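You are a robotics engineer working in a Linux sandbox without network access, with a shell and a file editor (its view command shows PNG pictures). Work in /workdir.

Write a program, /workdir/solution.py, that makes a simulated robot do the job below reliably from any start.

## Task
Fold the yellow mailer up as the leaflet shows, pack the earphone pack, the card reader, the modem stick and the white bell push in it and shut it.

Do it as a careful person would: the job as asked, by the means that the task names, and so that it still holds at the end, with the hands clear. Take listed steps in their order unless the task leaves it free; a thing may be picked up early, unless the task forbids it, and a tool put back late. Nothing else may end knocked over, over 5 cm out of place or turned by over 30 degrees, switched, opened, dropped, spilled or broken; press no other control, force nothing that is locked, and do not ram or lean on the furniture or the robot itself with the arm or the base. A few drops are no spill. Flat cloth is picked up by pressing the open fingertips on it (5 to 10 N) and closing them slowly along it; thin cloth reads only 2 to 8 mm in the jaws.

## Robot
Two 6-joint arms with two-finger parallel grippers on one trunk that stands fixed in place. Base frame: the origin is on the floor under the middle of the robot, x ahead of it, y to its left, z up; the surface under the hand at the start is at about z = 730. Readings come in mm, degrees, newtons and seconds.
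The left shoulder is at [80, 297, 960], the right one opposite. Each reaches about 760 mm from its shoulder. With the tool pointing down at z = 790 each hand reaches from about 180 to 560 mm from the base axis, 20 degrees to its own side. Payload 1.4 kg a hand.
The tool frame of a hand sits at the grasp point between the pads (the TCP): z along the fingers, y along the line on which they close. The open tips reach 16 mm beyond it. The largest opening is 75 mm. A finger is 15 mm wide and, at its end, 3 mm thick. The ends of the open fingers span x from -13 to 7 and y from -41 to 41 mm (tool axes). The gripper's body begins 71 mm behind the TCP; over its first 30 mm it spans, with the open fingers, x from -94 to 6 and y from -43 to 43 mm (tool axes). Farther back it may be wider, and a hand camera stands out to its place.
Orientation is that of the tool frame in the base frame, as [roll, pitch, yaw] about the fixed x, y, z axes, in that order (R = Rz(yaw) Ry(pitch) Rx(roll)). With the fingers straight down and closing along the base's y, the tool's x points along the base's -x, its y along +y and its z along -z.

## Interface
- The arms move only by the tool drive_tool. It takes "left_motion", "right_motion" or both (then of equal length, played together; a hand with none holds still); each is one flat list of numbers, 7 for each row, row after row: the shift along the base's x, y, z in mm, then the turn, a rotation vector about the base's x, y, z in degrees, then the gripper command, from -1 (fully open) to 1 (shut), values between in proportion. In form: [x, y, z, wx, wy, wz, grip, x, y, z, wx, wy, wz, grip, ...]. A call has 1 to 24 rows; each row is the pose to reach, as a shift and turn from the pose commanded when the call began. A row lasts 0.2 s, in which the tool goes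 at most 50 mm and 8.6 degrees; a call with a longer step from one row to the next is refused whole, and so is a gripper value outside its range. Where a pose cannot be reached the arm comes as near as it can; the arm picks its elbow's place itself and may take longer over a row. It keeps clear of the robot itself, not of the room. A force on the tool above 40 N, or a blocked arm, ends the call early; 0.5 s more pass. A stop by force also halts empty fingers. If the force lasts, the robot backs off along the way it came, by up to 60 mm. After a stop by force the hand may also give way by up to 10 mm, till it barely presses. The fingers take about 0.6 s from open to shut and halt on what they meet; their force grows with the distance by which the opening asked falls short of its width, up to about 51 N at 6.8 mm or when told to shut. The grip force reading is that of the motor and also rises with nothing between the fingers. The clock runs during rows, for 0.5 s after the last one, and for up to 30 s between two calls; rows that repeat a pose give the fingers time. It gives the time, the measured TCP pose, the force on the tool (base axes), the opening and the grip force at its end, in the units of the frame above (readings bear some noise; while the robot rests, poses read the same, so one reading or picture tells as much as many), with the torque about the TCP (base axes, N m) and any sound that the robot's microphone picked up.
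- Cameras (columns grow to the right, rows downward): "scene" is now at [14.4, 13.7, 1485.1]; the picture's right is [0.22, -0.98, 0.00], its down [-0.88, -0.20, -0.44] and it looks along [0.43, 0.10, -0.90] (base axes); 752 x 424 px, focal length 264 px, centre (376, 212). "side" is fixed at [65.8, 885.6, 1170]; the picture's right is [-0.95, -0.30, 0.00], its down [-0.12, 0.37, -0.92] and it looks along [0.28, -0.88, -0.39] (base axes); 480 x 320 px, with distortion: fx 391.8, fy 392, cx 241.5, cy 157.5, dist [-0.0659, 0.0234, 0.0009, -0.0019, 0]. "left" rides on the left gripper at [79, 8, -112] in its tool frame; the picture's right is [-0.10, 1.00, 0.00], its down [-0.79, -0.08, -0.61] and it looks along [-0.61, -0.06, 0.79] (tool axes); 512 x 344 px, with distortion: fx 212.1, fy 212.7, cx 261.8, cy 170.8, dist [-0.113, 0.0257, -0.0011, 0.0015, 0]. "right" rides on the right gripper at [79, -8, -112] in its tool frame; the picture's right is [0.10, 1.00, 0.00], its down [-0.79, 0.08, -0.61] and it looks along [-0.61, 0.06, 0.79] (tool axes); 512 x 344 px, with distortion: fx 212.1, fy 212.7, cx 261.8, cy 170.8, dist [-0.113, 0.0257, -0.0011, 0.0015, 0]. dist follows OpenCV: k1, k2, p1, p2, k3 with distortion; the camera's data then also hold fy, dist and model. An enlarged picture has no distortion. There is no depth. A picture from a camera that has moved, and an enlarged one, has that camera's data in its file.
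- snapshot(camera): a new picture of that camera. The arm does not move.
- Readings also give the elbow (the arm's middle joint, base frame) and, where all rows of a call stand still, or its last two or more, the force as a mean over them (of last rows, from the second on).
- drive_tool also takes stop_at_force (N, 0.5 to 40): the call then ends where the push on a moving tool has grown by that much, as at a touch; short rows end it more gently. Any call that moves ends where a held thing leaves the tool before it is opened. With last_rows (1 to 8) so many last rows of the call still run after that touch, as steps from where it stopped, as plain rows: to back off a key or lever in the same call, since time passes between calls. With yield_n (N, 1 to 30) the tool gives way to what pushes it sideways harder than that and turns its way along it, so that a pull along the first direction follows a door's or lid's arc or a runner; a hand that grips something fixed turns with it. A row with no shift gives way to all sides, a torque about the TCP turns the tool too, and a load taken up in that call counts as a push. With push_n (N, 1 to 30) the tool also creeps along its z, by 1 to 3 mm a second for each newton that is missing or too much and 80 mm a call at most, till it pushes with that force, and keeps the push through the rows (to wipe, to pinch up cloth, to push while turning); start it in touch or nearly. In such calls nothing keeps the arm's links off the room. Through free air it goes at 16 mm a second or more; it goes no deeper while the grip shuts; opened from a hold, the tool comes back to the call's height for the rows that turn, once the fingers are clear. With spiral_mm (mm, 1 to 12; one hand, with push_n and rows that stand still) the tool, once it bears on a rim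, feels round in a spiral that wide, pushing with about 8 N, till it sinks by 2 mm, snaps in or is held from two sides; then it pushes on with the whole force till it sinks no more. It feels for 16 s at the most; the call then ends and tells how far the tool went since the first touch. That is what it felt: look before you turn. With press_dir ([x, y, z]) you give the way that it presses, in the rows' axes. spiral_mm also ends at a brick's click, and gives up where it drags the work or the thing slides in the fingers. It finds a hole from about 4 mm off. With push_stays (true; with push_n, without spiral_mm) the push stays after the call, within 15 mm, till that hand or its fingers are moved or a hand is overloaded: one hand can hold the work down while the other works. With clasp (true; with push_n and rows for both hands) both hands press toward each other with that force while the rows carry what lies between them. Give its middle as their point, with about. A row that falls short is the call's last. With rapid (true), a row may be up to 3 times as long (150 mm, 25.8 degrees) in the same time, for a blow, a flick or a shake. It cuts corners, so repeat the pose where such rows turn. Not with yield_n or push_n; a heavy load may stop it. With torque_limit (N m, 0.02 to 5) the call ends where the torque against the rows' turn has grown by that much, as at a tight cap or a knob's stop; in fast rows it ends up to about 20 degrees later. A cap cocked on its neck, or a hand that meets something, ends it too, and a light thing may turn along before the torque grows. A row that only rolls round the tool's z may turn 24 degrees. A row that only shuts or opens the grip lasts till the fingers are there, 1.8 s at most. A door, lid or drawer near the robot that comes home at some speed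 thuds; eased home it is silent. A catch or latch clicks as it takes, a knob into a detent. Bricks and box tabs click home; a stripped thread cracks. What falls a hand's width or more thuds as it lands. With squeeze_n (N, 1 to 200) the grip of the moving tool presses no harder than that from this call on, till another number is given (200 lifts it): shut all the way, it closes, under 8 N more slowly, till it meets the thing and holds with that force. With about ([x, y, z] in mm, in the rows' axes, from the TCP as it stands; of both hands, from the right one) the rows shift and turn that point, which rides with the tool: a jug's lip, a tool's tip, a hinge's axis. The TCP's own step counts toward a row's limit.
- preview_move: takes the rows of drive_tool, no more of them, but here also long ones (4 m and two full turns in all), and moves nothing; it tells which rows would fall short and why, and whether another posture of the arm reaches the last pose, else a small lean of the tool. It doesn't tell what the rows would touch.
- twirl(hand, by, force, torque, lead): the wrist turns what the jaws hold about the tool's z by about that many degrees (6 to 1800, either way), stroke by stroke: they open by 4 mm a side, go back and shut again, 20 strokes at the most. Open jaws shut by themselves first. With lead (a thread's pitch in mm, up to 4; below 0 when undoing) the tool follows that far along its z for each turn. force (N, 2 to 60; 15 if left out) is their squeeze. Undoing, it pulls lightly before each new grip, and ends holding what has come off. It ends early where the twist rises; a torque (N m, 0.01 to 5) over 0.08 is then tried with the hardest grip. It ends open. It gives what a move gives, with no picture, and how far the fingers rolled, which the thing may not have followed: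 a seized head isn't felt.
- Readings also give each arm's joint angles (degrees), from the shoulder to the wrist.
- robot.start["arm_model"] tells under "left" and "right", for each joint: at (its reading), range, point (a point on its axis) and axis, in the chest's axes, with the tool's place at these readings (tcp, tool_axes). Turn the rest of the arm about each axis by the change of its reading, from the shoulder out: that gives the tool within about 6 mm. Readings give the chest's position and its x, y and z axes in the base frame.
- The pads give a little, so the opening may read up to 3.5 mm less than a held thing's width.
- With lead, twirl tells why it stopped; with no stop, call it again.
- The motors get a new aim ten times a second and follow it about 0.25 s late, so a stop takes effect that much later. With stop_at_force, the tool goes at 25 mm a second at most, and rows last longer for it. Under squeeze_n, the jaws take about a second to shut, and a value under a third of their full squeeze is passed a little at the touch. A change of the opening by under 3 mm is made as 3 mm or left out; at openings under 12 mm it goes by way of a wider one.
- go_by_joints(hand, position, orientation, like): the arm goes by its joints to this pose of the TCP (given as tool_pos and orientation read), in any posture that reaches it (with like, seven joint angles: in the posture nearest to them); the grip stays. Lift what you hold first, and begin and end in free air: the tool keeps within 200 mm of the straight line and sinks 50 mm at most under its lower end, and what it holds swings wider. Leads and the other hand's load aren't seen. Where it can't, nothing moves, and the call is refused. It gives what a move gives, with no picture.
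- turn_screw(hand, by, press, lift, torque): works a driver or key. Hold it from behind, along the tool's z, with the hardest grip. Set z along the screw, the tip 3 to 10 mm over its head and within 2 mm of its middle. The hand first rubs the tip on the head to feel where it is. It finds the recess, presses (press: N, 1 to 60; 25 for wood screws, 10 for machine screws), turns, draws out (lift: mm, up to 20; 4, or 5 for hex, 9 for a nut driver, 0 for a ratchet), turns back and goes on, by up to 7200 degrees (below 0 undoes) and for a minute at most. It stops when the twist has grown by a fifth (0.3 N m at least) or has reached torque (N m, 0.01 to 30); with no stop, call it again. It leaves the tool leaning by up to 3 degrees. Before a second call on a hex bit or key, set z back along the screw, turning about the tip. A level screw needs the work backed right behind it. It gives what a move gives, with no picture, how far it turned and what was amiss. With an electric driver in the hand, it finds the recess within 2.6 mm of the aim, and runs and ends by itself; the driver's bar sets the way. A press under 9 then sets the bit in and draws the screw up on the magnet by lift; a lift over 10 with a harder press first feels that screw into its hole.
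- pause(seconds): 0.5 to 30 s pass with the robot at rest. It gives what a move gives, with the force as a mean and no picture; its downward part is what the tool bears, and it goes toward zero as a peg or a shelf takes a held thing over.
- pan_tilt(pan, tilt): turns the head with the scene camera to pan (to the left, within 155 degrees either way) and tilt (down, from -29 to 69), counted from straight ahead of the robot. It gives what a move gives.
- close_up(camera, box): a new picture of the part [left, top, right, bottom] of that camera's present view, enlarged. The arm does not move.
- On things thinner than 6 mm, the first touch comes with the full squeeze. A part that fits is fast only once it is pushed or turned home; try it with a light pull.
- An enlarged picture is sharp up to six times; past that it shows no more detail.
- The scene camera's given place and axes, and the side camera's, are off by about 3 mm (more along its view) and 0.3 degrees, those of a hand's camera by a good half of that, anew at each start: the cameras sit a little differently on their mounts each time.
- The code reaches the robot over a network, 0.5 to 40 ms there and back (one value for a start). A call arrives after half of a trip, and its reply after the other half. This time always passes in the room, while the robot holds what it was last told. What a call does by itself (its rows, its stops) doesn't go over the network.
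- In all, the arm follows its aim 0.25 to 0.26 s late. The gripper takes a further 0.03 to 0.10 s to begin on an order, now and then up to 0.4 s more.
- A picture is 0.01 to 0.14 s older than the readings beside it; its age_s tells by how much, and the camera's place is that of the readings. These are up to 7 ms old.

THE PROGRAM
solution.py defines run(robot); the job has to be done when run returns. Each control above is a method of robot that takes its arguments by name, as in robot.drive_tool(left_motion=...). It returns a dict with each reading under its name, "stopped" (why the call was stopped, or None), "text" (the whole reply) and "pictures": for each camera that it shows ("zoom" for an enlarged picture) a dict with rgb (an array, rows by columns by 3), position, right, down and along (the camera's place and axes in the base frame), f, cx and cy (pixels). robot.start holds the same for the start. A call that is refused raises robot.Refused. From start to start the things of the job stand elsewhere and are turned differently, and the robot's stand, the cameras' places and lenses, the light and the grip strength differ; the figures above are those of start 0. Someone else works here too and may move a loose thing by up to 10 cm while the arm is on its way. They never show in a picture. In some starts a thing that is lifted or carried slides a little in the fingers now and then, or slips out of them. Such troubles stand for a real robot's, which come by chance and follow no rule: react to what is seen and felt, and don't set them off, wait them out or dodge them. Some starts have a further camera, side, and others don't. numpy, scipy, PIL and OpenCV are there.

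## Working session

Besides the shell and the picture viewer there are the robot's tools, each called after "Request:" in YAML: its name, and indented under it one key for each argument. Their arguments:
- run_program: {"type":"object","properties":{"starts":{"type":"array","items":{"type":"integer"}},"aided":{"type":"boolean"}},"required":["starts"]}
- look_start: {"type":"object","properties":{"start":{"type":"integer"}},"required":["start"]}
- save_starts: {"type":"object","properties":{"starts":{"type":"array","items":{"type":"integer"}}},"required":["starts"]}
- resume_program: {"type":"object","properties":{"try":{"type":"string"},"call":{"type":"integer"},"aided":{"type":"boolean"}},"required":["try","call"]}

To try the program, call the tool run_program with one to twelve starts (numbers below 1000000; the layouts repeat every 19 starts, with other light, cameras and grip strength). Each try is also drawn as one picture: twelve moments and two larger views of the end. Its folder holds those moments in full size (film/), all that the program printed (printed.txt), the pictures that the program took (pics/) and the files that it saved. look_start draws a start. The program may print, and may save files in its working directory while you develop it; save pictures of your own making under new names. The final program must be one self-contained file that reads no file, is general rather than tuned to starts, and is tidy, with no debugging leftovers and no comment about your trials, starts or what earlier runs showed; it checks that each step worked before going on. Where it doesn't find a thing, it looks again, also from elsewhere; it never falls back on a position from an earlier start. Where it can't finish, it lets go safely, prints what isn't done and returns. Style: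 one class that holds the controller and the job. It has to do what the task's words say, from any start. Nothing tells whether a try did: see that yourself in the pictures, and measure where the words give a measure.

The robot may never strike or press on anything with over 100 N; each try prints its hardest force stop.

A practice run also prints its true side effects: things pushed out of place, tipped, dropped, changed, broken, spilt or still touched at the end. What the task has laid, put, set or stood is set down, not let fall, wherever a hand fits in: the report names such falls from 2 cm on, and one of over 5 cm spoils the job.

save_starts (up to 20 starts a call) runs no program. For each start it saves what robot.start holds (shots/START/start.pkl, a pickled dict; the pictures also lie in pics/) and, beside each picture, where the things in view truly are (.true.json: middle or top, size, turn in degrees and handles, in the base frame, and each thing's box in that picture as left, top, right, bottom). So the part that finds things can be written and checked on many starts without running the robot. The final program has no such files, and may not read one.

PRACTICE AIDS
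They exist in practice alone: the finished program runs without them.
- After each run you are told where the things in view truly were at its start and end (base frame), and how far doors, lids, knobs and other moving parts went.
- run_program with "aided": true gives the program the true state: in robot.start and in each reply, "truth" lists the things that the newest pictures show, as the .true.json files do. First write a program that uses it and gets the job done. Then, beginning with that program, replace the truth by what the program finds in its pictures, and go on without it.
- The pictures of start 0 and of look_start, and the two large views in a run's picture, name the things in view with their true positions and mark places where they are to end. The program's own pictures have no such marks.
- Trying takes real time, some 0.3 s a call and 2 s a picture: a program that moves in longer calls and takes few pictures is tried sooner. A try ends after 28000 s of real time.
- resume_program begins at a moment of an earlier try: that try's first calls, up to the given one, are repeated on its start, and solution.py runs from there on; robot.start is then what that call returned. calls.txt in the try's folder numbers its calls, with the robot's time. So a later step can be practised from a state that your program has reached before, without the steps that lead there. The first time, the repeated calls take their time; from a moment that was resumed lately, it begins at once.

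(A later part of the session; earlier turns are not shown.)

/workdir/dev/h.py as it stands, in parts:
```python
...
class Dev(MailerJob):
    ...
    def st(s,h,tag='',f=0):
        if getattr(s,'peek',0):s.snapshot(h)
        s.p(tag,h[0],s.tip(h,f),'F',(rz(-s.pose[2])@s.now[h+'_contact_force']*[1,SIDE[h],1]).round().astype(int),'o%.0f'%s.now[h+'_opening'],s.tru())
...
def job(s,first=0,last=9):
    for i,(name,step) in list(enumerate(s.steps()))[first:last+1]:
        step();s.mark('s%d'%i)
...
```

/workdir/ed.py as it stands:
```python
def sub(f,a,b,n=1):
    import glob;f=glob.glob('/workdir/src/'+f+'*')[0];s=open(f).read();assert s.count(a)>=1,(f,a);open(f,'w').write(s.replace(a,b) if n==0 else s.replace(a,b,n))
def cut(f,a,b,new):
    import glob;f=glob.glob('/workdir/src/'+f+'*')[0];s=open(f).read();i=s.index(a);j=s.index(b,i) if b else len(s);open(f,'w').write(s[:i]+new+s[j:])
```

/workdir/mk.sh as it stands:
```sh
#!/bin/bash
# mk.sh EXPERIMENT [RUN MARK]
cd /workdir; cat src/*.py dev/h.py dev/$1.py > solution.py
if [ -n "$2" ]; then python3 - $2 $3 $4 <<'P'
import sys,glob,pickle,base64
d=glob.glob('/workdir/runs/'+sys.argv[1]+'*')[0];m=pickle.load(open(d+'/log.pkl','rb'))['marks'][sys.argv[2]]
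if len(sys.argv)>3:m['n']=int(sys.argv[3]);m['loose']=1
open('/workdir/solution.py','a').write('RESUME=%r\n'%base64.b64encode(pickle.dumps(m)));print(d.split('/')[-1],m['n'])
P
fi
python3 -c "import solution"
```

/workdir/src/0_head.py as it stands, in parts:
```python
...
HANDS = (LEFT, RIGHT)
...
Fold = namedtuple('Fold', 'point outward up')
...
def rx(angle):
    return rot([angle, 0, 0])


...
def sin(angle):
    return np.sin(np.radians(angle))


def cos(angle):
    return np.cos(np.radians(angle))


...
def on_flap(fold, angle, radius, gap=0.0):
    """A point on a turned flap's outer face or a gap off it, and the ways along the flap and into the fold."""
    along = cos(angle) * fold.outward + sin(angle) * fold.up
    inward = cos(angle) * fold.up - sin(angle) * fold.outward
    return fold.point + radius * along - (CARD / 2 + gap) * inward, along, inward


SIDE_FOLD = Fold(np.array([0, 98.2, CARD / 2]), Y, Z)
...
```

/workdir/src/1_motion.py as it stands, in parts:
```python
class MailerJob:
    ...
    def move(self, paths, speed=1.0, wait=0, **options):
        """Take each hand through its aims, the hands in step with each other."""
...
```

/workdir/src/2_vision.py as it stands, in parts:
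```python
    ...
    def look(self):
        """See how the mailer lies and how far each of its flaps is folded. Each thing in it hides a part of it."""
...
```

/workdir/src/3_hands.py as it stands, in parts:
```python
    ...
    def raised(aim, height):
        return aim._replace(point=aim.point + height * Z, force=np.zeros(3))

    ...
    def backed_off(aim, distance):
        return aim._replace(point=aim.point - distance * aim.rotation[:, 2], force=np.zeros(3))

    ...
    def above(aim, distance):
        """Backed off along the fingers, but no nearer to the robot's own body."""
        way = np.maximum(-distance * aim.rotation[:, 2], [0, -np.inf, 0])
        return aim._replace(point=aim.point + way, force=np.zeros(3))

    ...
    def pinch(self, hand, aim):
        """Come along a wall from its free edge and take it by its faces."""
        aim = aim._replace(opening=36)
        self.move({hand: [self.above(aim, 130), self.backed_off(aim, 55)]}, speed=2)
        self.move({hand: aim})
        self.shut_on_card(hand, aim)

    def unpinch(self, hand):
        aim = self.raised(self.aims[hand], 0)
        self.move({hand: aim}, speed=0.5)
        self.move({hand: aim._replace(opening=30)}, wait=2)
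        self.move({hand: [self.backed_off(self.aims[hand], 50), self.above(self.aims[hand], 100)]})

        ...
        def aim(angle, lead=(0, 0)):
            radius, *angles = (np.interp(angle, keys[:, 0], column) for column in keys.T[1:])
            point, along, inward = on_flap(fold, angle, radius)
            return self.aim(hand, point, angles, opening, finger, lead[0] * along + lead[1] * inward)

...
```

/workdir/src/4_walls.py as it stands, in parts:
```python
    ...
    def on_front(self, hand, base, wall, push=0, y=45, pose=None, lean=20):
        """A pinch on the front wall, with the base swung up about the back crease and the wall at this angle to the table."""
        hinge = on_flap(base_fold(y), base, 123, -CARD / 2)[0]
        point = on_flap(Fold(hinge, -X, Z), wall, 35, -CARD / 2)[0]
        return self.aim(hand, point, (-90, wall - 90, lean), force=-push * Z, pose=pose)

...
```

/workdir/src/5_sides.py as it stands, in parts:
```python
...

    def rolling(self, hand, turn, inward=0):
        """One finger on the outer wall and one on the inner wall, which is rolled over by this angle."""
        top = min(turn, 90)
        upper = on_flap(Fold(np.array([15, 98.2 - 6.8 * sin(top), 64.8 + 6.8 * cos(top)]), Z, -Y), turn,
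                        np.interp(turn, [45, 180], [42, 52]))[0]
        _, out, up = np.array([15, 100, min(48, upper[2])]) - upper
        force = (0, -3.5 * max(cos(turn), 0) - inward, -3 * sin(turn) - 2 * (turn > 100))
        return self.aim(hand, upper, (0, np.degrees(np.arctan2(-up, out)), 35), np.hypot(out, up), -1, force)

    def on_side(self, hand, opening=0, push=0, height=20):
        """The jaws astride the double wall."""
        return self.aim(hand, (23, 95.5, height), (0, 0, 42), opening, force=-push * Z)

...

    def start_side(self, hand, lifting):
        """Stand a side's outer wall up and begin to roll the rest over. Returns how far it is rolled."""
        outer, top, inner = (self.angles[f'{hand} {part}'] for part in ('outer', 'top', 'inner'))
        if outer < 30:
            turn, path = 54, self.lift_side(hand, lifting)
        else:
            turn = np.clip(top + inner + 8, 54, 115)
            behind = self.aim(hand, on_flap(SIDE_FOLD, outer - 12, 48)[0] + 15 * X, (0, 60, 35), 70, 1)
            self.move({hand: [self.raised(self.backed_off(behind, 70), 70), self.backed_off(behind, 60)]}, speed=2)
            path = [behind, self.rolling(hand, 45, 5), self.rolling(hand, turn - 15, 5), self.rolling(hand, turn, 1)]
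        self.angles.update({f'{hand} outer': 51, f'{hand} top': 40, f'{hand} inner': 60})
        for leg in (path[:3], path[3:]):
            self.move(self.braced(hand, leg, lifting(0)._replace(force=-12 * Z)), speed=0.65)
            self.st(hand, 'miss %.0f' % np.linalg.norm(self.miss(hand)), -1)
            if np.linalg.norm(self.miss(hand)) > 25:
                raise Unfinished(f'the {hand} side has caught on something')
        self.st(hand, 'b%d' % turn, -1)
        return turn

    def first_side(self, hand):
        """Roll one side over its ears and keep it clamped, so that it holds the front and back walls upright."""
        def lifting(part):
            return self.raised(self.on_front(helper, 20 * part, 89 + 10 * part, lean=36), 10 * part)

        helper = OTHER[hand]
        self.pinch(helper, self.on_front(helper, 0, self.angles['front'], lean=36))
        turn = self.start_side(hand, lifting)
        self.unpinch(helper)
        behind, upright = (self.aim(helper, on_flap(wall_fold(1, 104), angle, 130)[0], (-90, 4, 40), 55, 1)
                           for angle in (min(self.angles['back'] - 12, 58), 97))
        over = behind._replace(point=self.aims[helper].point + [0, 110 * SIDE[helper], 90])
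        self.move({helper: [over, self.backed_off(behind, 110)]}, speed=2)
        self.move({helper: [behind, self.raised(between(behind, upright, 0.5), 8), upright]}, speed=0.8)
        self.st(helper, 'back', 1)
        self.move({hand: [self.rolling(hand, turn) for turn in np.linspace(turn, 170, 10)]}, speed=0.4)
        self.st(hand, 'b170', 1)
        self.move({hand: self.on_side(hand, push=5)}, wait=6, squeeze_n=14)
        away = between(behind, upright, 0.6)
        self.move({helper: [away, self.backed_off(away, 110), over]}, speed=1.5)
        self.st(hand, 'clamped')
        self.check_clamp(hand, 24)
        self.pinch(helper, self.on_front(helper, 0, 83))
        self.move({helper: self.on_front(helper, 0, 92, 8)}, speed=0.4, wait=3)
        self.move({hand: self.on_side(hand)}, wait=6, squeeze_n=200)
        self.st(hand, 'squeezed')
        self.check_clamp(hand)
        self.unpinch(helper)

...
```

```bash
cd /workdir && cut -c1-150 runs/093_start303/out.txt | grep -vE ' (shut|seat|home|b54) ' | head -90
```

```text
297 lifted r [-47.6  44.5  89. ] F [-2  1 -1] o2 M[379, 3, 758],0,t25 ba=58 fr=74
301 down r [-64.5  47.   34.3] F [ 0  2 17] o2 M[380, -3, 732],-1,t0 fr=89 lin=6 lou=13 lto=7
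302 miss 4 l [ 13.5 125.2 108.7] F [2 3 3] o60 M[380, -3, 732],-1,t0 fr=89 lin=7 lou=71 lto=7
303 miss 3 l [15.2 61.8 93.4] F [-1  5 -4] o62 M[380, -3, 731],-1,t0 fr=89 lin=16 lou=91 lto=40
308 back r [ 54.1 107.2 132.3] F [7 0 1] o55 M[368, -9, 736],-7,t3 ba=85 lin=13 lou=90 lto=45 li=1
310 b170 l [15.8 95.  20. ] F [-4 -3 14] o20 M[369, -6, 731],-7,t0 ba=85 fr=84 lin=87 lou=90 lto=80 li=2
310 rolling the side walls: INJECTED
314 left side l [  0.7 120.3 121.3] F [ 1 -2 -3] o75 M[377, -23, 731],-3,t0 fl=-1 fr=82 lin=48 lou=52 lto=47
318 look [ 0 -3  0]   M[377, -23, 731],-3,t0 lin=48 lou=52 lto=47 !!lfea=94/88 lto=40/47
322 lifted l [-47.1  45.2  89.1] F [-8  2  0] o2 M[381, -14, 757],-3,t23 ba=68 fr=76 lin=48 lou=50 lto=47
326 down l [-62.1  45.7  38.1] F [ 2  3 16] o2 M[379, -14, 732],-3,t0 fr=89 lin=48 lou=49 lto=47 rin=6 rou=11 rto=7
327 miss 5 r [ 17.6 125.  107.5] F [1 3 1] o60 M[379, -14, 732],-2,t0 fr=89 lin=48 lou=49 lto=47 rin=7 rou=69 rto=8
328 miss 2 r [14.6 59.3 93.2] F [ 0  4 -5] o62 M[379, -14, 731],-2,t0 fr=89 lin=48 lou=49 lto=47 rin=13 rou=91 rto=42
333 back l [ 53.  105.1 131.1] F [11  1  0] o55 M[375, -9, 731],-1,t0 lin=47 lto=46 li=2 rin=9 rou=90 rto=43
335 b170 r [14.8 92.  18.9] F [-4 -3 12] o20 M[372, -14, 731],1,t0 ba=89 lin=47 lto=46 rin=88 rou=90 rto=80
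335 rolling the side walls: INJECTED
336 STOP stopped in row 2 (right hand): the held thing left the tool; the commanded pose is no []
340 left side r [ -1.8 117.8 120.7] F [ 2 -4 -3] o74 M[374, -7, 731],-3,t0 fl=-1 fr=82 rin=52 rou=52 rto=44
346 look [ 1 -3  0]   M[374, -7, 731],-3,t0 lin=47 lou=48 lto=46 rin=52 rou=52 rto=44 !!lfea=94/88 rbea=98/88 rfea=97/88 rin=58/52
351 miss 7 l [10.5 45.  67.1] F [ 3  2 -4] o59 M[384, -6, 732],-3,t0 fr=87 lin=51 lou=90 lto=47 rin=52 rou=49 rto=44
352 miss 6 l [11.6 45.1 54.8] F [-2  3  3] o56 M[384, -6, 732],-3,t0 fr=87 lin=68 lou=90 lto=42 rin=52 rou=49 rto=44
352 b98 l [11.6 45.1 54.8] F [-2  3  3] o56 M[384, -6, 732],-3,t0 fr=87 lin=68 lou=90 lto=42 rin=52 rou=49 rto=44
357 back r [ 54.1 109.5 131.3] F [5 0 2] o55 M[361, -6, 736],-16,t3 fr=82 lin=76 lou=88 lto=43 rin=51 rto=42
358 b170 l [17.5 97.5 40.1] F [-12   8  26] o31 M[372, -9, 731],-13,t0 fr=81 lin=112 lou=91 lto=29 rin=51 rto=42
360 clamped l [32.1 80.  39.5] F [-3 -1 11] o31 M[386, -14, 731],-12,t0 ba=78 fr=81 lin=108 lou=89 lto=37 li=2
360 rolling the side walls: the left side wall is not between the jaws
364 left side l [ -1.5 119.1 120.5] F [-2  0 -3] o75 M[387, -31, 731],-7,t0 ba=75 fl=1 fr=81 lin=64 lou=52 lto=45 li=2
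368 look [ 2 -5  0]   M[387, -31, 731],-7,t0 lin=64 lou=52 lto=45 rin=51 rou=46 rto=42 !!lin=69/64 rfea=97/88
373 carried r [-60.6  21.2  35. ] F [-1  2  5] o2 M[374, 5, 731],0,t0 ba=73 fr=89 lin=64 lou=52 rin=51 rou=46 rto=42
378 look [ 0 -4  0]   M[374, 5, 731],0,t0 lin=64 lou=52 lto=45 rin=51 rou=46 rto=42 !!rfea=97/88
383 miss 8 l [11.7 48.3 51.7] F [-1  5  0] o55 M[380, 10, 732],-1,t0 fr=88 lin=75 lou=90 lto=40 rin=52 rou=43 rto=44
384 miss 7 l [12.4 51.9 41.5] F [-4  6  5] o52 M[380, 10, 731],-1,t0 ba=74 fr=88 lin=91 lou=90 lto=34 rin=52 rou=43
384 b115 l [12.4 51.9 41.5] F [-4  6  5] o52 M[380, 10, 731],-1,t0 ba=74 fr=88 lin=91 lou=90 lto=34 rin=52 rou=43
389 back r [ 56.8 110.  130.1] F [8 0 0] o55 M[364, 7, 732],-9,t1 ba=75 fr=82 lin=94 lou=90 lto=36 rin=50
390 b170 l [18.4 96.4 36.2] F [-7  3 25] o29 M[369, 1, 731],-9,t0 fr=81 lin=115 lou=90 lto=32 rin=50
392 clamped l [29.5 80.3 36.8] F [-5  3 14] o28 M[383, -3, 731],-7,t0 ba=78 fr=81 lin=110 lou=89 lto=40 li=2
392 rolling the side walls: the left side wall is not between the jaws
396 left side l [ -1.2 120.1 119.5] F [-1 -1 -4] o75 M[384, -19, 731],-4,t0 ba=75 fl=1 fr=81 lin=65 lou=52 lto=45 li=2
400 look [ 1 -4  0]   M[384, -19, 731],-4,t0 lin=65 lou=52 lto=45 rin=50 rou=42 rto=41 !!rin=44/50
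405 miss 8 l [ 9.1 41.6 53.5] F [-5  7  4] o57 M[384, -19, 732],-4,t0 ba=74 fr=89 lin=68 lou=90 lto=45 rin=52 rou=41
406 miss 6 l [11.  47.6 41.9] F [-3  3  5] o51 M[384, -19, 731],-4,t0 ba=75 fr=89 lin=88 lou=90 lto=37 rin=52 rou=41
406 b115 l [11.  47.6 41.9] F [-3  3  5] o51 M[384, -19, 731],-4,t0 ba=75 fr=89 lin=88 lou=90 lto=37 rin=52 rou=41
411 back r [ 54.3 108.1 130.1] F [8 1 0] o55 M[368, -18, 732],-12,t0 ba=76 fr=82 lin=92 lou=88 lto=39 rin=52
412 b170 l [17.9 96.5 35.2] F [-7  3 22] o27 M[376, -21, 731],-11,t0 ba=77 lin=115 lou=90 lto=35 rin=52
414 clamped l [25.6 81.5 35.3] F [-4  0  8] o27 M[385, -24, 731],-10,t0 ba=79 fr=82 lin=110 lou=89 lto=42 li=2
414 rolling the side walls: the left side wall is not between the jaws
418 left side l [ -0.3 121.3 119.5] F [ 1 -1 -3] o74 M[387, -40, 731],-5,t0 ba=75 fr=81 lin=66 lou=52 lto=45 li=2
422 look [ 1 -4  0]   M[387, -40, 731],-5,t0 lin=66 lou=52 lto=45 rin=52 rou=42 rto=43 !!lin=71/66
422 UNFINISHED rolling the side walls did not work
422 end t=635 real=497
```

```bash
cd /workdir && python3 - <<'P'
from ed import *
cut('5','    def rolling(self','    def on_side(','''    def rolling(self, hand, turn, inward=0, lever=1):
        """One finger on the outer wall and one on the inner wall, which is rolled over by this angle."""
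        top = min(turn, 90)
        upper = on_flap(Fold(np.array([15, 98.2 - 6.8 * sin(top), 64.8 + 6.8 * cos(top)]), Z, -Y), turn,
                        lever * np.interp(turn, [45, 180], [42, 52]))[0]
        _, out, up = np.array([15, 100, min(48, upper[2])]) - upper
        force = (0, -3.5 * max(cos(turn), 0) - inward, -3 * sin(turn) / lever - 2 * (turn > 100))
        return self.aim(hand, upper, (0, np.degrees(np.arctan2(-up, out)), 35), np.hypot(out, up), -1, force)

''')
sub('5','''        """Roll one side over its ears and keep it clamped, so that it holds the front and back walls upright."""''',
'''        """Roll one side over its ears and keep it clamped, so that it holds the front and back walls upright.

        While the back wall is raised, a side that is already bent is held near its top, or it would jam the ear.
        """''')
sub('5','''        turn = self.start_side(hand, lifting)
        self.unpinch(helper)
''','''        turn = self.start_side(hand, lifting)
        if turn > 75:
            self.move({hand: [self.rolling(hand, 75), self.rolling(hand, 90, lever=0.3)]}, speed=0.5, wait=2)
            self.st(hand, 'top', -1)
        self.unpinch(helper)
''')
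sub('5',"np.linspace(turn, 170, 10)","np.linspace(min(turn, 90), 170, 10)")
P
cat > dev/e1.py <<'P'
def experiment(s):
    s.angles.update({f'{h} {k}':v for h in HANDS for k,v in (('outer',51),('top',40),('inner',60))})
    s.mute=('ear','wing')
    s.look()
    job(s,4,4)
P
./mk.sh e1 091_start303 s3 346; sed -n 345,348p runs/093_start303/calls.txt | cut -c1-100; head -2 runs/093_start303/calls.txt | cut -c1-100
```

```text
091_start303 346
345 497.2 s go_by_joints
346 497.2 s close_up
347 500.7 s drive_tool
348 501.6 s drive_tool
1 1.6 s drive_tool
2 2.3 s go_by_joints
```

Request:
resume_program:
  try: "093_start303"
  call: 346
  aided: true

```text
start 303: the program ran to its end; ended at 809 s after 182 calls; force stops 0; side effects: none; picture: runs/094_start303/film.png
truly, at the start (base frame, mm): yellow mailer middle [261.0, -26.0, 731.0], turned -103.0 degrees; earphone pack middle [531.0, -455.0, 738.0], turned -124.0 degrees; yellow mailer inside top [265.0, -26.0, 733.0], turned -103.0 degrees; card reader middle [540.0, -300.0, 738.0], turned 71.0 degrees; modem stick middle [444.0, 311.0, 738.0], turned 130.0 degrees; white bell push middle [278.0, 375.0, 739.0], turned -13.0 degrees; yellow mailer right back ear middle [323.0, -165.0, 731.0], turned to 0.0 degrees (shut 90.0, open 0.0); yellow mailer left inner wall middle [305.0, 169.0, 731.0], turned to 0.0 degrees (shut 90.0, open 0.0); yellow mailer left wall top middle [298.0, 135.0, 731.0], turned to 0.0 degrees (shut 90.0, open 0.0); yellow mailer left back ear middle [378.0, 73.0, 731.0], turned to 0.0 degrees (shut 90.0, open 0.0); yellow mailer left outer wall middle [290.0, 101.0, 731.0], turned to 0.0 degrees (shut 90.0, open 0.0); yellow mailer right lid wing middle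 [417.0, -175.0, 731.0], turned to 0.0 degrees (shut 90.0, open 0.0); yellow mailer right wall top middle [224.0, -186.0, 731.0], turned to 0.0 degrees (shut 90.0, open 0.0); yellow mailer right inner wall middle [216.0, -220.0, 731.0], turned to 0.0 degrees (shut 90.0, open 0.0); yellow mailer right outer wall middle [232.0, -152.0, 731.0], turned to 0.0 degrees (shut 90.0, open 0.0); yellow mailer left lid wing middle [466.0, 40.0, 731.0], turned to 0.0 degrees (shut 90.0, open 0.0)
truly, at the end (base frame, mm): yellow mailer middle [358.0, 42.0, 731.0], turned -92.0 degrees; earphone pack middle [531.0, -455.0, 738.0], turned -124.0 degrees; yellow mailer inside top [362.0, 42.0, 733.0], turned -92.0 degrees; card reader middle [455.0, -354.0, 738.0], turned 89.0 degrees; modem stick middle [516.0, 347.0, 738.0], turned 89.0 degrees; white bell push middle [278.0, 375.0, 739.0], turned -13.0 degrees; yellow mailer left inner wall middle [362.0, 182.0, 807.0], turned to 57.4 degrees (shut 90.0, open 0.0); yellow mailer left wall top middle [362.0, 191.0, 775.0], turned to 12.1 degrees (shut 90.0, open 0.0); yellow mailer left outer wall middle [361.0, 165.0, 752.0], turned to 40.3 degrees (shut 90.0, open 0.0); yellow mailer left front ear middle [322.0, 139.0, 765.0], turned to 88.2 degrees (shut 90.0, open 0.0); yellow mailer left lid wing middle [457.0, 150.0, 851.0], turned to 1.2 degrees (shut 90.0, open 0.0); yellow mailer left back ear middle [404.0, 137.0, 768.0], turned to 87.4 degrees (shut 90.0, open 0.0); yellow mailer right wall top middle [354.0, -102.0, 778.0], turned to 42.9 degrees (shut 90.0, open 0.0); yellow mailer right inner wall middle [354.0, -80.0, 802.0], turned to 51.6 degrees (shut 90.0, open 0.0); yellow mailer right outer wall middle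 [354.0, -79.0, 753.0], turned to 42.9 degrees (shut 90.0, open 0.0); yellow mailer right lid wing middle [450.0, -71.0, 851.0], turned to 1.4 degrees (shut 90.0, open 0.0)
truly, parts that move: yellow mailer right back ear turns from 90 (shut) to 0 (open) degrees: 0 at the start, 0 to 103.2 on the way, 95.3 at the end; yellow mailer left inner wall turns from 90 (shut) to 0 (open) degrees: 0 at the start, 0 to 121.3 on the way, 57.4 at the end; yellow mailer left wall top turns from 90 (shut) to 0 (open) degrees: 0 at the start, -3.6 to 88.2 on the way, 12.1 at the end; yellow mailer left back ear turns from 90 (shut) to 0 (open) degrees: 0 at the start, 0 to 96.5 on the way, 87.4 at the end; yellow mailer left outer wall turns from 90 (shut) to 0 (open) degrees: 0 at the start, 0 to 90.6 on the way, 40.3 at the end; yellow mailer right lid wing turns from 90 (shut) to 0 (open) degrees: 0 at the start, 0 to 4.7 on the way, 1.4 at the end; yellow mailer right wall top turns from 90 (shut) to 0 (open) degrees: 0 at the start, -0.2 to 79.5 on the way, 42.9 at the end; yellow mailer right inner wall turns from 90 (shut) to 0 (open) degrees: 0 at the start, 0 to 94.4 on the way, 51.6 at the end
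```

```bash
cd /workdir && cut -c1-150 runs/094_start303/out.txt | grep -vE ' (shut|seat|home|b54|miss) ' | head -90
```

```text
349 look [ 0 -4  0]   M[374, -7, 731],-3,t0 lin=47 lou=48 lto=46 rin=52 rou=52 rto=44 !!lfea=94/88 lto=40/46 rbea=96/88 rfea=96/88
355 b97 l [11.6 45.9 54.3] F [0 1 3] o57 M[384, -5, 732],-3,t0 fr=87 lin=68 lou=90 lto=43 rin=52 rou=48 rto=44
356 top l [ 6.1 81.6 55.7] F [-1  2 13] o30 M[384, -5, 731],-3,t0 fr=87 lin=108 lou=89 lto=22 rin=52 rou=48 rto=44
361 STOP stopped in row 9 (left hand): the held thing left the tool; the commanded pose is now []
362 back r [ 56.7 108.2 130.7] F [10  0  0] o55 M[365, -11, 739],-13,t5 fr=82 lin=100 lou=89 lto=36 rin=49 rto=40
363 b170 l [ 10.5 100.   21.2] F [-6  1 20] o20 M[369, -8, 731],-10,t0 fr=82 lin=114 lou=90 lto=53 rin=49 rto=40
365 clamped l [14.  94.4 18.8] F [-4  1  9] o9 M[377, -10, 731],-7,t0 ba=82 fr=82 lin=119 lou=90 lto=60 li=1
370 squeezed l [17.3 96.1 19.8] F [-5  4  2] o9 M[384, -7, 731],-4,t0 fr=90 lin=118 lou=90 lto=61 rin=49 rou=44
371 STOP None ['row 2 (row 2: the arm would meet the other arm; short by 17.0 mm and 3.0 degrees)']
371 rolling the side walls: right hand out of reach, approached as far as the arm can in row 2 (row 2: the arm would meet the other arm; short by 17.0
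372 STOP None ['row 1 (row 1: the arm would meet the other arm; short by 7.0 mm and 1.0 degrees)']
375 STOP None ['row 2 (row 2: the arm would meet the other arm; short by 23.0 mm and 0.0 degrees)']
376 STOP None ['row 1 (row 1: the arm would meet the other arm; short by 7.0 mm and 0.0 degrees)']
377 STOP None ['row 1 (row 1: the arm would meet the other arm; short by 30.0 mm and 0.0 degrees)']
381 look [ 0 -4  0]   M[363, 59, 731],-6,t0 fr=81 lin=59 lou=41 lto=37 rin=49 rto=40 !!lfea=94/83 lin=72/59 lto=22/37 rin=60/49 rto=22/40
386 carried l [-60.3  22.5  35. ] F [1 0 7] o2 M[374, 4, 731],0,t0 ba=73 fr=90 lin=59 lou=41 lto=37 rou=44
391 look [ 0 -4  0]   M[374, 4, 731],0,t0 lin=59 lou=41 lto=37 rin=49 rou=44 rto=40 !!lfea=94/86 lin=74/59 lto=22/37 rfea=96/88 rin=61/49 rto=22/40
397 b103 l [ 9.1 45.5 49.6] F [-3  4  4] o55 M[374, 4, 731],0,t0 ba=72 fr=89 lin=84 lou=90 lto=32 rin=52 rou=42
398 top l [ 2.2 78.  58. ] F [-4  2 13] o31 M[374, 4, 731],0,t0 fr=89 lin=117 lou=90 lto=6 rin=52 rou=42 rto=43
403 STOP stopped in row 9 (left hand): the held thing left the tool; the commanded pose is now []
404 back r [ 55.5 106.8 132.9] F [5 1 0] o55 M[359, 2, 745],-7,t8 lin=107 lou=89 lto=39 rin=52 rou=42 rto=43
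405 b170 l [ 8.8 98.7 19.1] F [-4 -1 14] o21 M[363, 2, 731],-6,t0 ba=80 fr=81 lin=116 lou=90 lto=50 rin=52
407 clamped l [12.4 94.8 16.9] F [-4  1  8] o9 M[372, 3, 731],-2,t0 ba=82 fr=82 lin=121 lou=90 lto=59 li=1
412 squeezed l [17.1 98.5 18.7] F [-2  4 -2] o9 M[382, 8, 733],1,t1 fr=87 lin=120 lou=90 lto=60 rin=52 rou=43
413 STOP None ['row 1 (row 1: the arm would meet the other arm; short by 15.0 mm and 3.0 degrees)']
413 rolling the side walls: right hand out of reach, approached as far as the arm can in row 1 (row 1: the arm would meet the other arm; short by 15.0
414 STOP None ['row 1 (row 1: the arm would meet the other arm; short by 8.0 mm and 0.0 degrees)']
417 STOP None ['row 1 (row 1: the arm would meet the other arm; short by 3.0 mm and 0.0 degrees)']
418 STOP None ['row 4 (row 4: the arm would meet the other arm; short by 6.0 mm and 0.0 degrees)']
423 look [ 0 -4  0]   M[380, -11, 731],2,t0 lin=72 lou=52 lto=27 rin=51 rou=43 rto=43 !!lfea=94/88 lin=62/72 lto=40/27 rfea=96/88 rin=66/51 rou=48/43 
429 b109 l [ 8.1 44.4 43.7] F [-2  2  4] o54 M[381, -12, 732],2,t0 ba=73 fr=89 lin=91 lou=88 lto=32 rin=52 rou=42
430 top l [ 2.7 78.5 58.8] F [-1  0 11] o30 M[381, -12, 731],2,t0 fr=89 lin=119 lou=90 lto=4 rin=52 rou=42 rto=43
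435 STOP stopped in row 1 (left hand): the held thing left the tool; the commanded pose is now []
436 STOP stopped in row 3 (left hand): the held thing left the tool; the commanded pose is now []
437 STOP stopped in row 3 (left hand): the held thing left the tool; the commanded pose is now []
438 back r [ 57.2 107.1 131.4] F [9 0 1] o55 M[369, -14, 735],-7,t2 lin=103 lou=89 lto=32 rin=52 rto=43
439 b170 l [10.8 98.  22.7] F [-5  0 15] o22 M[374, -14, 731],-5,t0 fr=81 lin=117 lou=90 lto=47 rin=52 rto=43
441 clamped l [15.3 94.7 17.7] F [-4  1  5] o9 M[384, -12, 731],-1,t0 ba=82 fr=82 lin=121 lou=90 lto=59
446 STOP None ['row 1 (row 1: the arm would meet the other arm; short by 31.0 mm and 5.0 degrees)']
446 rolling the side walls: left hand out of reach, approached as far as the arm can in row 1 (row 1: the arm would meet the other arm; short by 31.0 
450 STOP None ['row 2 (row 2: the arm would meet the other arm; short by 14.0 mm and 0.0 degrees)']
451 STOP None ['row 1 (row 1: the arm would meet the other arm; short by 7.0 mm and 0.0 degrees)']
452 STOP None ['row 1 (row 1: the arm would meet the other arm; short by 29.0 mm and 0.0 degrees)']
456 look [ 2 -4  0]   M[354, 89, 731],-4,t0 fr=80 lin=60 lou=43 lto=17 rto=43 !!lfea=94/80 rto=22/43
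461 carried l [-62.4  20.5  33.6] F [ 1 -1  6] o2 M[372, 1, 731],0,t0 ba=73 fr=90 lin=60 lou=43 lto=17 rou=43
466 look [ 0 -4  0]   M[372, 1, 731],0,t0 lin=60 lou=43 lto=17 rin=52 rou=43 rto=43 !!lfea=94/86 rfea=96/88 rin=67/52 rou=48/43 rto=22/43
472 b87 l [10.6 48.2 62. ] F [-5  2  2] o59 M[374, 1, 732],0,t0 fr=89 lin=79 lou=85 lto=29 rin=52 rou=41 rto=43
473 top l [ 4.1 77.7 61.4] F [-3  3 14] o32 M[374, 1, 731],0,t0 fr=89 lin=117 lou=89 lto=-1 rin=52 rou=41 rto=43
478 back r [ 58.  109.2 133.1] F [10  2  0] o55 M[360, -3, 739],-9,t4 lin=105 lou=89 lto=25 rin=52 rto=43
480 b170 l [13.1 97.7 26.3] F [-6  3 17] o22 M[364, -2, 731],-8,t0 ba=80 fr=81 lin=116 lou=90 lto=47 rin=52
482 clamped l [18.3 92.4 21.8] F [-2  1  5] o9 M[375, -2, 731],-3,t0 ba=82 fr=82 lin=121 lou=90 lto=58
487 squeezed l [21.1 94.7 22. ] F [-5  4  1] o8 M[380, 0, 731],-1,t0 fr=90 lin=118 lou=90 lto=61 rin=52 rou=42
488 STOP None ['row 1 (row 1: the arm would meet the other arm; short by 12.0 mm and 2.0 degrees)']
488 rolling the side walls: right hand out of reach, approached as far as the arm can in row 1 (row 1: the arm would meet the other arm; short by 12.0
489 STOP None ['row 1 (row 1: the arm would meet the other arm; short by 9.0 mm and 1.0 degrees)']
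492 STOP None ['row 1 (row 1: the arm would meet the other arm; short by 4.0 mm and 0.0 degrees)']
498 look [ 0 -3  0]   M[378, -18, 731],0,t0 lin=72 lou=52 lto=26 rin=52 rou=42 rto=43 !!lfea=94/88 lin=56/72 lto=40/26 rfea=96/88 rin=67/52 rou=48/42 
504 b103 l [ 7.7 44.6 47.3] F [-2  3  2] o56 M[377, -19, 732],0,t0 ba=73 fr=89 lin=94 lou=88 lto=26 rin=52 rou=42
505 top l [ 2.7 77.8 63.7] F [-4  4 16] o32 M[377, -19, 731],0,t0 fr=89 lin=116 lou=88 lto=-4 rin=52 rou=42 rto=43
509 STOP stopped in row 5 (left hand): the held thing left the tool; the commanded pose is now []
511 back r [ 61.6 106.2 132.8] F [10  2  1] o55 M[369, -18, 737],-5,t3 lin=109 lou=89 lto=31 rin=52 rto=43
512 b170 l [ 9.4 98.5 16.9] F [-1 -2 10] o22 M[368, -19, 731],-6,t0 ba=80 fr=81 lin=118 lou=90 lto=48 rin=52
514 clamped l [10.6 95.4 15.5] F [ 0 -1  3] o9 M[374, -18, 731],-3,t0 ba=82 fr=82 lin=121 lou=90 lto=58 li=1
518 STOP None ['row 4 (row 4: the arm would meet the other arm; short by 7.0 mm and 3.0 degrees)']
518 rolling the side walls: right hand out of reach, approached as far as the arm can in row 4 (row 4: the arm would meet the other arm; short by 7.0 
522 STOP None ['row 2 (row 2: the arm would meet the other arm; short by 14.0 mm and 0.0 degrees)']
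523 STOP None ['row 1 (row 1: the arm would meet the other arm; short by 7.0 mm and 1.0 degrees)']
524 STOP None ['row 1 (row 1: the arm would meet the other arm; short by 27.0 mm and 0.0 degrees)']
528 look [ 0 -3  0]   M[358, 42, 731],-2,t0 lin=57 lou=40 lto=12 rin=52 rou=43 rto=43 !!lfea=94/88 lin=164/57 lto=41/12 rin=67/52 rto=22/43
528 UNFINISHED rolling the side walls did not work
528 end t=809 real=622
```

```bash
cd /workdir && python3 - <<'P'
from ed import *
cut('5','    def rolling(self','    def on_side(','''    def rolling(self, hand, turn, inward=0, slant=0):
        """One finger on the outer wall, which may slant outward, and one on the inner wall, rolled over by this angle."""
        top = min(turn, 90)
        upper = on_flap(Fold(np.array([15, 98.2 - 6.8 * sin(top), 64.8 + 6.8 * cos(top)]), Z, -Y), turn,
                        np.interp(turn, [45, 180], [42, 52]))[0]
        _, out, up = np.array([15, 100, min(48, upper[2])]) - upper
        force = (0, -3.5 * max(cos(turn - slant), 0) - inward, -3 * sin(turn) - 2 * (turn > 100))
        return self.aim(hand, SIDE_FOLD.point + rx(-slant) @ (upper - SIDE_FOLD.point),
                        (0, np.degrees(np.arctan2(-up, out)) + slant, 35), np.hypot(out, up), -1, force)

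''')
sub('5','''a side that is already bent is held near its top, or it would jam the ear.''','''a side that is already far bent is held aslant, or it would jam the ear.''')
cut('5','''        if turn > 75:
''','''        self.unpinch(helper)
        behind''','''        if turn > 75:
            self.move({hand: self.rolling(hand, turn, slant=15)}, speed=0.5)
            self.st(hand, 'aslant', -1)
''')
sub('5',"np.linspace(min(turn, 90), 170, 10)","np.linspace(turn, 170, 10)")
sub('5','''        self.pinch(helper, self.on_front(helper, 0, 83))
        self.move({helper: self.on_front(helper, 0, 92, 8)}, speed=0.4, wait=3)
''','''        y, lean = (66, 20) if self.angles[f'{helper} outer'] < 30 else (34, 36)
        self.pinch(helper, self.on_front(helper, 0, 83, 0, y, lean=lean))
        self.move({helper: self.on_front(helper, 0, 92, 8, y, lean=lean)}, speed=0.4, wait=3)
''')
P
./mk.sh e1 091_start303 s3 346
```

```text
091_start303 346
```

Request:
resume_program:
  try: "093_start303"
  call: 346
  aided: true

```text
start 303: the program ran to its end; ended at 778 s after 159 calls; force stops 0; side effects: none; picture: runs/095_start303/film.png
truly, at the start (base frame, mm): yellow mailer middle [261.0, -26.0, 731.0], turned -103.0 degrees; earphone pack middle [531.0, -455.0, 738.0], turned -124.0 degrees; yellow mailer inside top [265.0, -26.0, 733.0], turned -103.0 degrees; card reader middle [540.0, -300.0, 738.0], turned 71.0 degrees; modem stick middle [444.0, 311.0, 738.0], turned 130.0 degrees; white bell push middle [278.0, 375.0, 739.0], turned -13.0 degrees; yellow mailer right back ear middle [323.0, -165.0, 731.0], turned to 0.0 degrees (shut 90.0, open 0.0); yellow mailer left inner wall middle [305.0, 169.0, 731.0], turned to 0.0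 degrees (shut 90.0, open 0.0); yellow mailer left wall top middle [298.0, 135.0, 731.0], turned to 0.0 degrees (shut 90.0, open 0.0); yellow mailer left back ear middle [378.0, 73.0, 731.0], turned to 0.0 degrees (shut 90.0, open 0.0); yellow mailer left outer wall middle [290.0, 101.0, 731.0], turned to 0.0 degrees (shut 90.0, open 0.0); yellow mailer right lid wing middle [417.0, -175.0, 731.0], turned to 0.0 degrees (shut 90.0, open 0.0); yellow mailer right wall top middle [224.0, -186.0, 731.0], turned to 0.0 degrees (shut 90.0, open 0.0); yellow mailer right inner wall middle [216.0, -220.0, 731.0], turned to 0.0 degrees (shut 90.0, open 0.0); yellow mailer right outer wall middle [232.0, -152.0, 731.0], turned to 0.0 degrees (shut 90.0, open 0.0); yellow mailer left lid wing middle [466.0, 40.0, 731.0], turned to 0.0 degrees (shut 90.0, open 0.0)
truly, at the end (base frame, mm): yellow mailer middle [386.0, -17.0, 731.0], turned -94.0 degrees; earphone pack middle [531.0, -455.0, 738.0], turned -124.0 degrees; yellow mailer inside top [390.0, -17.0, 733.0], turned -94.0 degrees; card reader middle [455.0, -354.0, 738.0], turned 89.0 degrees; modem stick middle [516.0, 347.0, 738.0], turned 89.0 degrees; white bell push middle [278.0, 375.0, 739.0], turned -13.0 degrees; yellow mailer right wall top middle [375.0, -161.0, 778.0], turned to 43.0 degrees (shut 90.0, open 0.0); yellow mailer right inner wall middle [377.0, -139.0, 802.0], turned to 51.7 degrees (shut 90.0, open 0.0); yellow mailer right outer wall middle [377.0, -138.0, 753.0], turned to 42.6 degrees (shut 90.0, open 0.0); yellow mailer right lid wing middle [463.0, -133.0, 853.0], turned to 1.4 degrees (shut 90.0, open 0.0); yellow mailer right front ear middle [340.0, -106.0, 765.0], turned to 95.0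 degrees (shut 90.0, open 0.0); yellow mailer left wall top middle [396.0, 119.0, 785.0], turned to 43.8 degrees (shut 90.0, open 0.0); yellow mailer right back ear middle [421.0, -112.0, 768.0], turned to 95.6 degrees (shut 90.0, open 0.0); yellow mailer left inner wall middle [394.0, 90.0, 798.0], turned to 65.8 degrees (shut 90.0, open 0.0); yellow mailer left outer wall middle [395.0, 101.0, 757.0], turned to 52.3 degrees (shut 90.0, open 0.0); yellow mailer left front ear middle [354.0, 81.0, 765.0], turned to 90.0 degrees (shut 90.0, open 0.0)
truly, parts that move: yellow mailer right back ear turns from 90 (shut) to 0 (open) degrees: 0 at the start, 0 to 104.8 on the way, 95.6 at the end; yellow mailer left inner wall turns from 90 (shut) to 0 (open) degrees: 0 at the start, 0 to 115.4 on the way, 65.8 at the end; yellow mailer left wall top turns from 90 (shut) to 0 (open) degrees: 0 at the start, 0 to 72.2 on the way, 43.8 at the end; yellow mailer left back ear turns from 90 (shut) to 0 (open) degrees: 0 at the start, 0 to 96.3 on the way, 85.4 at the end; yellow mailer left outer wall turns from 90 (shut) to 0 (open) degrees: 0 at the start, 0 to 90.8 on the way, 52.3 at the end; yellow mailer right lid wing turns from 90 (shut) to 0 (open) degrees: 0 at the start, 0 to 3.6 on the way, 1.4 at the end; yellow mailer right wall top turns from 90 (shut) to 0 (open) degrees: 0 at the start, 0 to 49.1 on the way, 43 at the end; yellow mailer right inner wall turns from 90 (shut) to 0 (open) degrees: 0 at the start, 0 to 59.2 on the way, 51.7 at the end
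```

```bash
cd /workdir && cut -c1-140 runs/095_start303/out.txt | grep -vE ' (shut|seat|home|b54|miss) ' | head -50
```

```text
349 look [ 0 -4  0]   M[374, -7, 731],-3,t0 lin=47 lou=48 lto=46 rin=52 rou=52 rto=44 !!lfea=94/88 lto=40/46 rbea=96/88 rfea=96/88
355 b97 l [11.3 45.6 54.5] F [-3  4  3] o57 M[383, -5, 732],-3,t0 fr=87 lin=68 lou=90 lto=43 rin=52 rou=47 rto=44
356 aslant l [ 5.3 62.9 64.4] F [ 3 -3 -4] o57 M[383, -5, 732],-3,t0 fr=87 lin=60 lou=86 lto=47 rin=52 rou=47 rto=44
361 back r [ 50.  106.5 129.5] F [5 1 1] o55 M[363, -1, 731],-14,t0 fr=82 lin=59 lou=78 lto=54 rin=50
362 b170 l [ 8.4 99.1  9.9] F [ 1 -2  4] o18 M[369, -10, 731],-10,t0 fr=83 lin=100 lou=90 lto=72 rin=50 rto=41
364 clamped l [ 9.6 95.6 10.9] F [ 2 -2  5] o9 M[374, -8, 733],-7,t1 ba=83 fr=83 lin=110 lou=90 lto=70 li=1 rin=50
369 squeezed l [10.4 98.2 11.8] F [ 1  0 -4] o9 M[380, -4, 733],-4,t1 fr=91 lin=110 lou=90 lto=70 rin=50 rou=44
372 == first t=543 M[385, -5, 734],-4,t2 ba=83 fr=91 lin=110 lou=90 lto=70 rin=50 rto=41
373 STOP None ["row 11 (row 11: the arm would meet the robot's body; short by 35.0 mm and 0.0 degrees)"]
373 rolling the side walls: right hand out of reach, approached as far as the arm can in row 11 (row 11: the arm would meet the robot's body
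383 look [ 0 -6  1]   M[385, -27, 731],-3,t0 lin=65 lou=52 lto=46 rin=50 rou=44 rto=41 !!lfea=94/88 lin=72/65 rfea=96/88 rin=58/50 rou=52/44
388 carried r [-59.5  20.3  34.3] F [ 2 -2  4] o2 M[375, 7, 732],-1,t0 ba=73 fr=89 lin=65 lou=52 rin=50 rou=44 rto=41
393 look [ 1 -4  0]   M[375, 7, 731],-1,t0 lin=65 lou=52 lto=46 rin=50 rou=44 rto=41 !!lfea=94/88 rfea=96/88 rin=60/50 rou=51/44 rto=22/41
399 b115 l [11.1 53.8 40.4] F [0 3 5] o53 M[388, 16, 731],-1,t0 fr=86 lin=93 lou=91 lto=32 rin=53 rou=44 rto=44
400 aslant l [ 5.9 63.5 48.9] F [ 4 -4 -1] o53 M[388, 16, 731],-1,t0 fr=86 lin=87 lou=88 lto=35 rin=53 rou=44 rto=44
405 back r [ 50.  107.7 128.6] F [ 6  0 -1] o55 M[358, 20, 734],-16,t2 ba=74 fr=82 lin=88 lou=88 lto=37 rin=52
406 b170 l [18.3 96.4 37.6] F [-10   4  26] o31 M[379, 2, 731],-11,t0 fr=81 lin=114 lou=90 lto=30 rin=52 rto=43
408 clamped l [29.7 79.1 37.7] F [-2 -1 10] o31 M[393, -2, 731],-9,t0 ba=78 fr=81 lin=109 lou=89 lto=37 li=4
408 rolling the side walls: the left side wall is not between the jaws
416 look [ 1 -4  0]   M[396, -18, 731],-4,t0 lin=66 lou=52 lto=44 rin=52 rou=42 rto=43 !!rin=69/52 rto=22/43
421 carried r [-60.   19.8  34.8] F [0 0 5] o2 M[374, 4, 731],0,t0 ba=73 fr=89 lin=66 lou=52 rin=52 rou=42 rto=43
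426 look [ 0 -4  0]   M[374, 4, 731],0,t0 lin=66 lou=52 lto=44 rin=52 rou=42 rto=43 !!rin=69/52 rto=22/43
432 b115 l [11.1 46.9 44.2] F [-3  4  6] o51 M[374, 3, 731],0,t0 ba=73 fr=89 lin=94 lou=90 lto=29 rin=52 rou=42
433 aslant l [ 8.4 58.3 52.3] F [ 3 -3 -1] o51 M[374, 3, 732],0,t0 fr=89 lin=90 lou=88 lto=31 rin=52 rou=42 rto=43
438 back r [ 51.5 108.  128.8] F [ 5 -1  1] o55 M[354, 13, 731],-13,t0 ba=74 fr=82 lin=85 lou=88 lto=36 rin=52
439 b170 l [22.3 95.8 39.5] F [-10   4  26] o33 M[374, -1, 731],-10,t0 fr=81 lin=113 lou=90 lto=26 rin=52
441 clamped l [32.  76.9 39.8] F [-4  1 14] o33 M[385, -5, 731],-8,t0 ba=77 fr=81 lin=108 lou=89 lto=34 li=5
441 rolling the side walls: the left side wall is not between the jaws
449 look [ 0 -3  0]   M[386, -21, 731],-4,t0 lin=65 lou=52 lto=44 rin=52 rou=42 rto=43 !!rin=68/52 rou=48/42 rto=22/43
455 b115 l [10.2 45.8 42.7] F [-3  3  5] o52 M[387, -21, 731],-4,t0 ba=74 fr=89 lin=90 lou=90 lto=34 rin=52 rou=42
456 aslant l [ 6.6 58.9 49.3] F [ 4 -5 -2] o52 M[387, -21, 732],-4,t0 fr=89 lin=90 lou=88 lto=35 rin=52 rou=42 rto=43
461 back r [ 48.4 106.5 129.9] F [8 1 0] o55 M[368, -9, 731],-17,t0 ba=75 fr=82 lin=84 lou=88 lto=40 rin=52
462 b170 l [17.4 96.4 35.5] F [-7  4 23] o29 M[385, -25, 731],-14,t0 fr=81 lin=115 lou=90 lto=33 rin=52
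464 clamped l [27.6 80.  36.3] F [-3  0  8] o29 M[397, -29, 731],-12,t0 ba=78 fr=81 lin=110 lou=89 lto=40 li=5
464 rolling the side walls: the left side wall is not between the jaws
472 look [ 0 -3  0]   M[401, -45, 731],-7,t0 lin=66 lou=52 lto=44 rin=52 rou=42 rto=43 !!rin=68/52 rto=22/43
477 carried r [-59.8  20.2  36.3] F [0 2 4] o2 M[375, 4, 731],0,t0 ba=74 fr=89 lin=66 lou=52 rin=52 rou=42 rto=43
482 look [ 0 -2  0]   M[375, 4, 731],0,t0 lin=66 lou=52 lto=44 rin=52 rou=42 rto=43 !!lin=72/66 rin=67/52 rto=22/43
488 b115 l [11.5 48.  43.1] F [-3  4  6] o51 M[374, 6, 731],0,t0 ba=73 fr=89 lin=94 lou=90 lto=29 rin=52 rou=42
489 aslant l [ 7.2 58.7 50.6] F [ 4 -6 -1] o51 M[374, 6, 732],0,t0 fr=89 lin=90 lou=88 lto=32 rin=52 rou=42 rto=43
494 back r [ 49.2 107.7 128.6] F [ 9 -1 -1] o55 M[355, 15, 731],-12,t0 ba=74 fr=82 lin=86 lou=88 lto=36 rin=52
495 b170 l [20.7 95.2 38.6] F [-8  4 25] o32 M[372, 0, 731],-10,t0 fr=81 lin=113 lou=90 lto=28 rin=52
497 clamped l [30.2 76.8 39.3] F [-2 -2  9] o32 M[384, -3, 731],-8,t0 ba=77 fr=81 lin=109 lou=89 lto=35 li=6
497 rolling the side walls: the left side wall is not between the jaws
505 look [ 0 -2  0]   M[386, -17, 731],-4,t0 lin=66 lou=52 lto=44 rin=52 rou=43 rto=43 !!rin=68/52 rto=22/43
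505 UNFINISHED rolling the side walls did not work
505 end t=778 real=475
```

```bash
cd /workdir && python3 - <<'P'
from ed import *
cut('5','''        if turn > 75:
''','''        self.unpinch(helper)
        behind''','')
sub('5',"turn = self.start_side(hand, lifting)\n","turn = self.start_side(hand, lifting, slant=22)\n")
sub('5',"def start_side(self, hand, lifting):","def start_side(self, hand, lifting, slant=0):")
sub('5',"""[self.raised(self.backed_off(behind, 70), 70), self.backed_off(behind, 60)]""","""[self.raised(self.above(behind, 70), 70), self.above(behind, 60)]""")
sub('5',"""            path = [behind, self.rolling(hand, 45, 5), self.rolling(hand, turn - 15, 5), self.rolling(hand, turn, 1)]
""","""            push = 1 if slant else 5
            path = [behind] + [self.rolling(hand, *key, slant) for key in ((45, push), (turn - 15, push), (turn, 1))]
""")
P
./mk.sh e1 091_start303 s3 393
```

```text
091_start303 393
```

Request:
resume_program:
  try: "095_start303"
  call: 393
  aided: true

```text
start 303: the program ran to its end; ended at 692 s after 66 calls; force stops 0; side effects: none; picture: runs/096_start303/film.png
truly, at the start (base frame, mm): yellow mailer middle [261.0, -26.0, 731.0], turned -103.0 degrees; earphone pack middle [531.0, -455.0, 738.0], turned -124.0 degrees; yellow mailer inside top [265.0, -26.0, 733.0], turned -103.0 degrees; card reader middle [540.0, -300.0, 738.0], turned 71.0 degrees; modem stick middle [444.0, 311.0, 738.0], turned 130.0 degrees; white bell push middle [278.0, 375.0, 739.0], turned -13.0 degrees; yellow mailer right back ear middle [323.0, -165.0, 731.0], turned to 0.0 degrees (shut 90.0, open 0.0); yellow mailer left inner wall middle [305.0, 169.0, 731.0], turned to 0.0 degrees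 (shut 90.0, open 0.0); yellow mailer left wall top middle [298.0, 135.0, 731.0], turned to 0.0 degrees (shut 90.0, open 0.0); yellow mailer left back ear middle [378.0, 73.0, 731.0], turned to 0.0 degrees (shut 90.0, open 0.0); yellow mailer left outer wall middle [290.0, 101.0, 731.0], turned to 0.0 degrees (shut 90.0, open 0.0); yellow mailer right lid wing middle [417.0, -175.0, 731.0], turned to 0.0 degrees (shut 90.0, open 0.0); yellow mailer right wall top middle [224.0, -186.0, 731.0], turned to 0.0 degrees (shut 90.0, open 0.0); yellow mailer right inner wall middle [216.0, -220.0, 731.0], turned to 0.0 degrees (shut 90.0, open 0.0); yellow mailer right outer wall middle [232.0, -152.0, 731.0], turned to 0.0 degrees (shut 90.0, open 0.0); yellow mailer left lid wing middle [466.0, 40.0, 731.0], turned to 0.0 degrees (shut 90.0, open 0.0)
truly, at the end (base frame, mm): yellow mailer middle [387.0, 4.0, 731.0], turned -89.0 degrees; earphone pack middle [531.0, -455.0, 738.0], turned -124.0 degrees; yellow mailer inside top [391.0, 5.0, 733.0], turned -89.0 degrees; card reader middle [455.0, -354.0, 738.0], turned 89.0 degrees; modem stick middle [516.0, 347.0, 738.0], turned 89.0 degrees; white bell push middle [278.0, 375.0, 739.0], turned -13.0 degrees; yellow mailer left lid wing middle [446.0, 116.0, 855.0], turned to 1.3 degrees (shut 90.0, open 0.0); yellow mailer right lid wing middle [451.0, -104.0, 855.0], turned to 1.4 degrees (shut 90.0, open 0.0); yellow mailer right wall top middle [390.0, -91.0, 795.0], turned to 88.9 degrees (shut 90.0, open 0.0); yellow mailer left wall top middle [385.0, 100.0, 795.0], turned to 88.8 degrees (shut 90.0, open 0.0); yellow mailer right front ear middle [356.0, -91.0, 761.0], turned to 89.8 degrees (shut 90.0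, open 0.0); yellow mailer left front ear middle [351.0, 99.0, 761.0], turned to 89.5 degrees (shut 90.0, open 0.0); yellow mailer right outer wall middle [390.0, -94.0, 763.0], turned to 89.6 degrees (shut 90.0, open 0.0); yellow mailer left outer wall middle [385.0, 103.0, 763.0], turned to 89.6 degrees (shut 90.0, open 0.0); yellow mailer right inner wall middle [390.0, -87.0, 764.0], turned to 90.4 degrees (shut 90.0, open 0.0); yellow mailer left inner wall middle [385.0, 96.0, 764.0], turned to 90.6 degrees (shut 90.0, open 0.0)
truly, parts that move: yellow mailer right back ear turns from 90 (shut) to 0 (open) degrees: 0 at the start, 0 to 104 on the way, 89.8 at the end; yellow mailer left inner wall turns from 90 (shut) to 0 (open) degrees: 0 at the start, 0 to 119.2 on the way, 90.6 at the end; yellow mailer left wall top turns from 90 (shut) to 0 (open) degrees: 0 at the start, 0 to 89.8 on the way, 88.8 at the end; yellow mailer left back ear turns from 90 (shut) to 0 (open) degrees: 0 at the start, 0 to 111.3 on the way, 89.5 at the end; yellow mailer left outer wall turns from 90 (shut) to 0 (open) degrees: 0 at the start, 0 to 90.4 on the way, 89.6 at the end; yellow mailer right lid wing turns from 90 (shut) to 0 (open) degrees: 0 at the start, 0 to 2.3 on the way, 1.4 at the end; yellow mailer right wall top turns from 90 (shut) to 0 (open) degrees: 0 at the start, 0 to 90.1 on the way, 88.9 at the end; yellow mailer right inner wall turns from 90 (shut) to 0 (open) degrees: 0 at the start, 0 to 110.5 on the way, 90.4 at the end
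```

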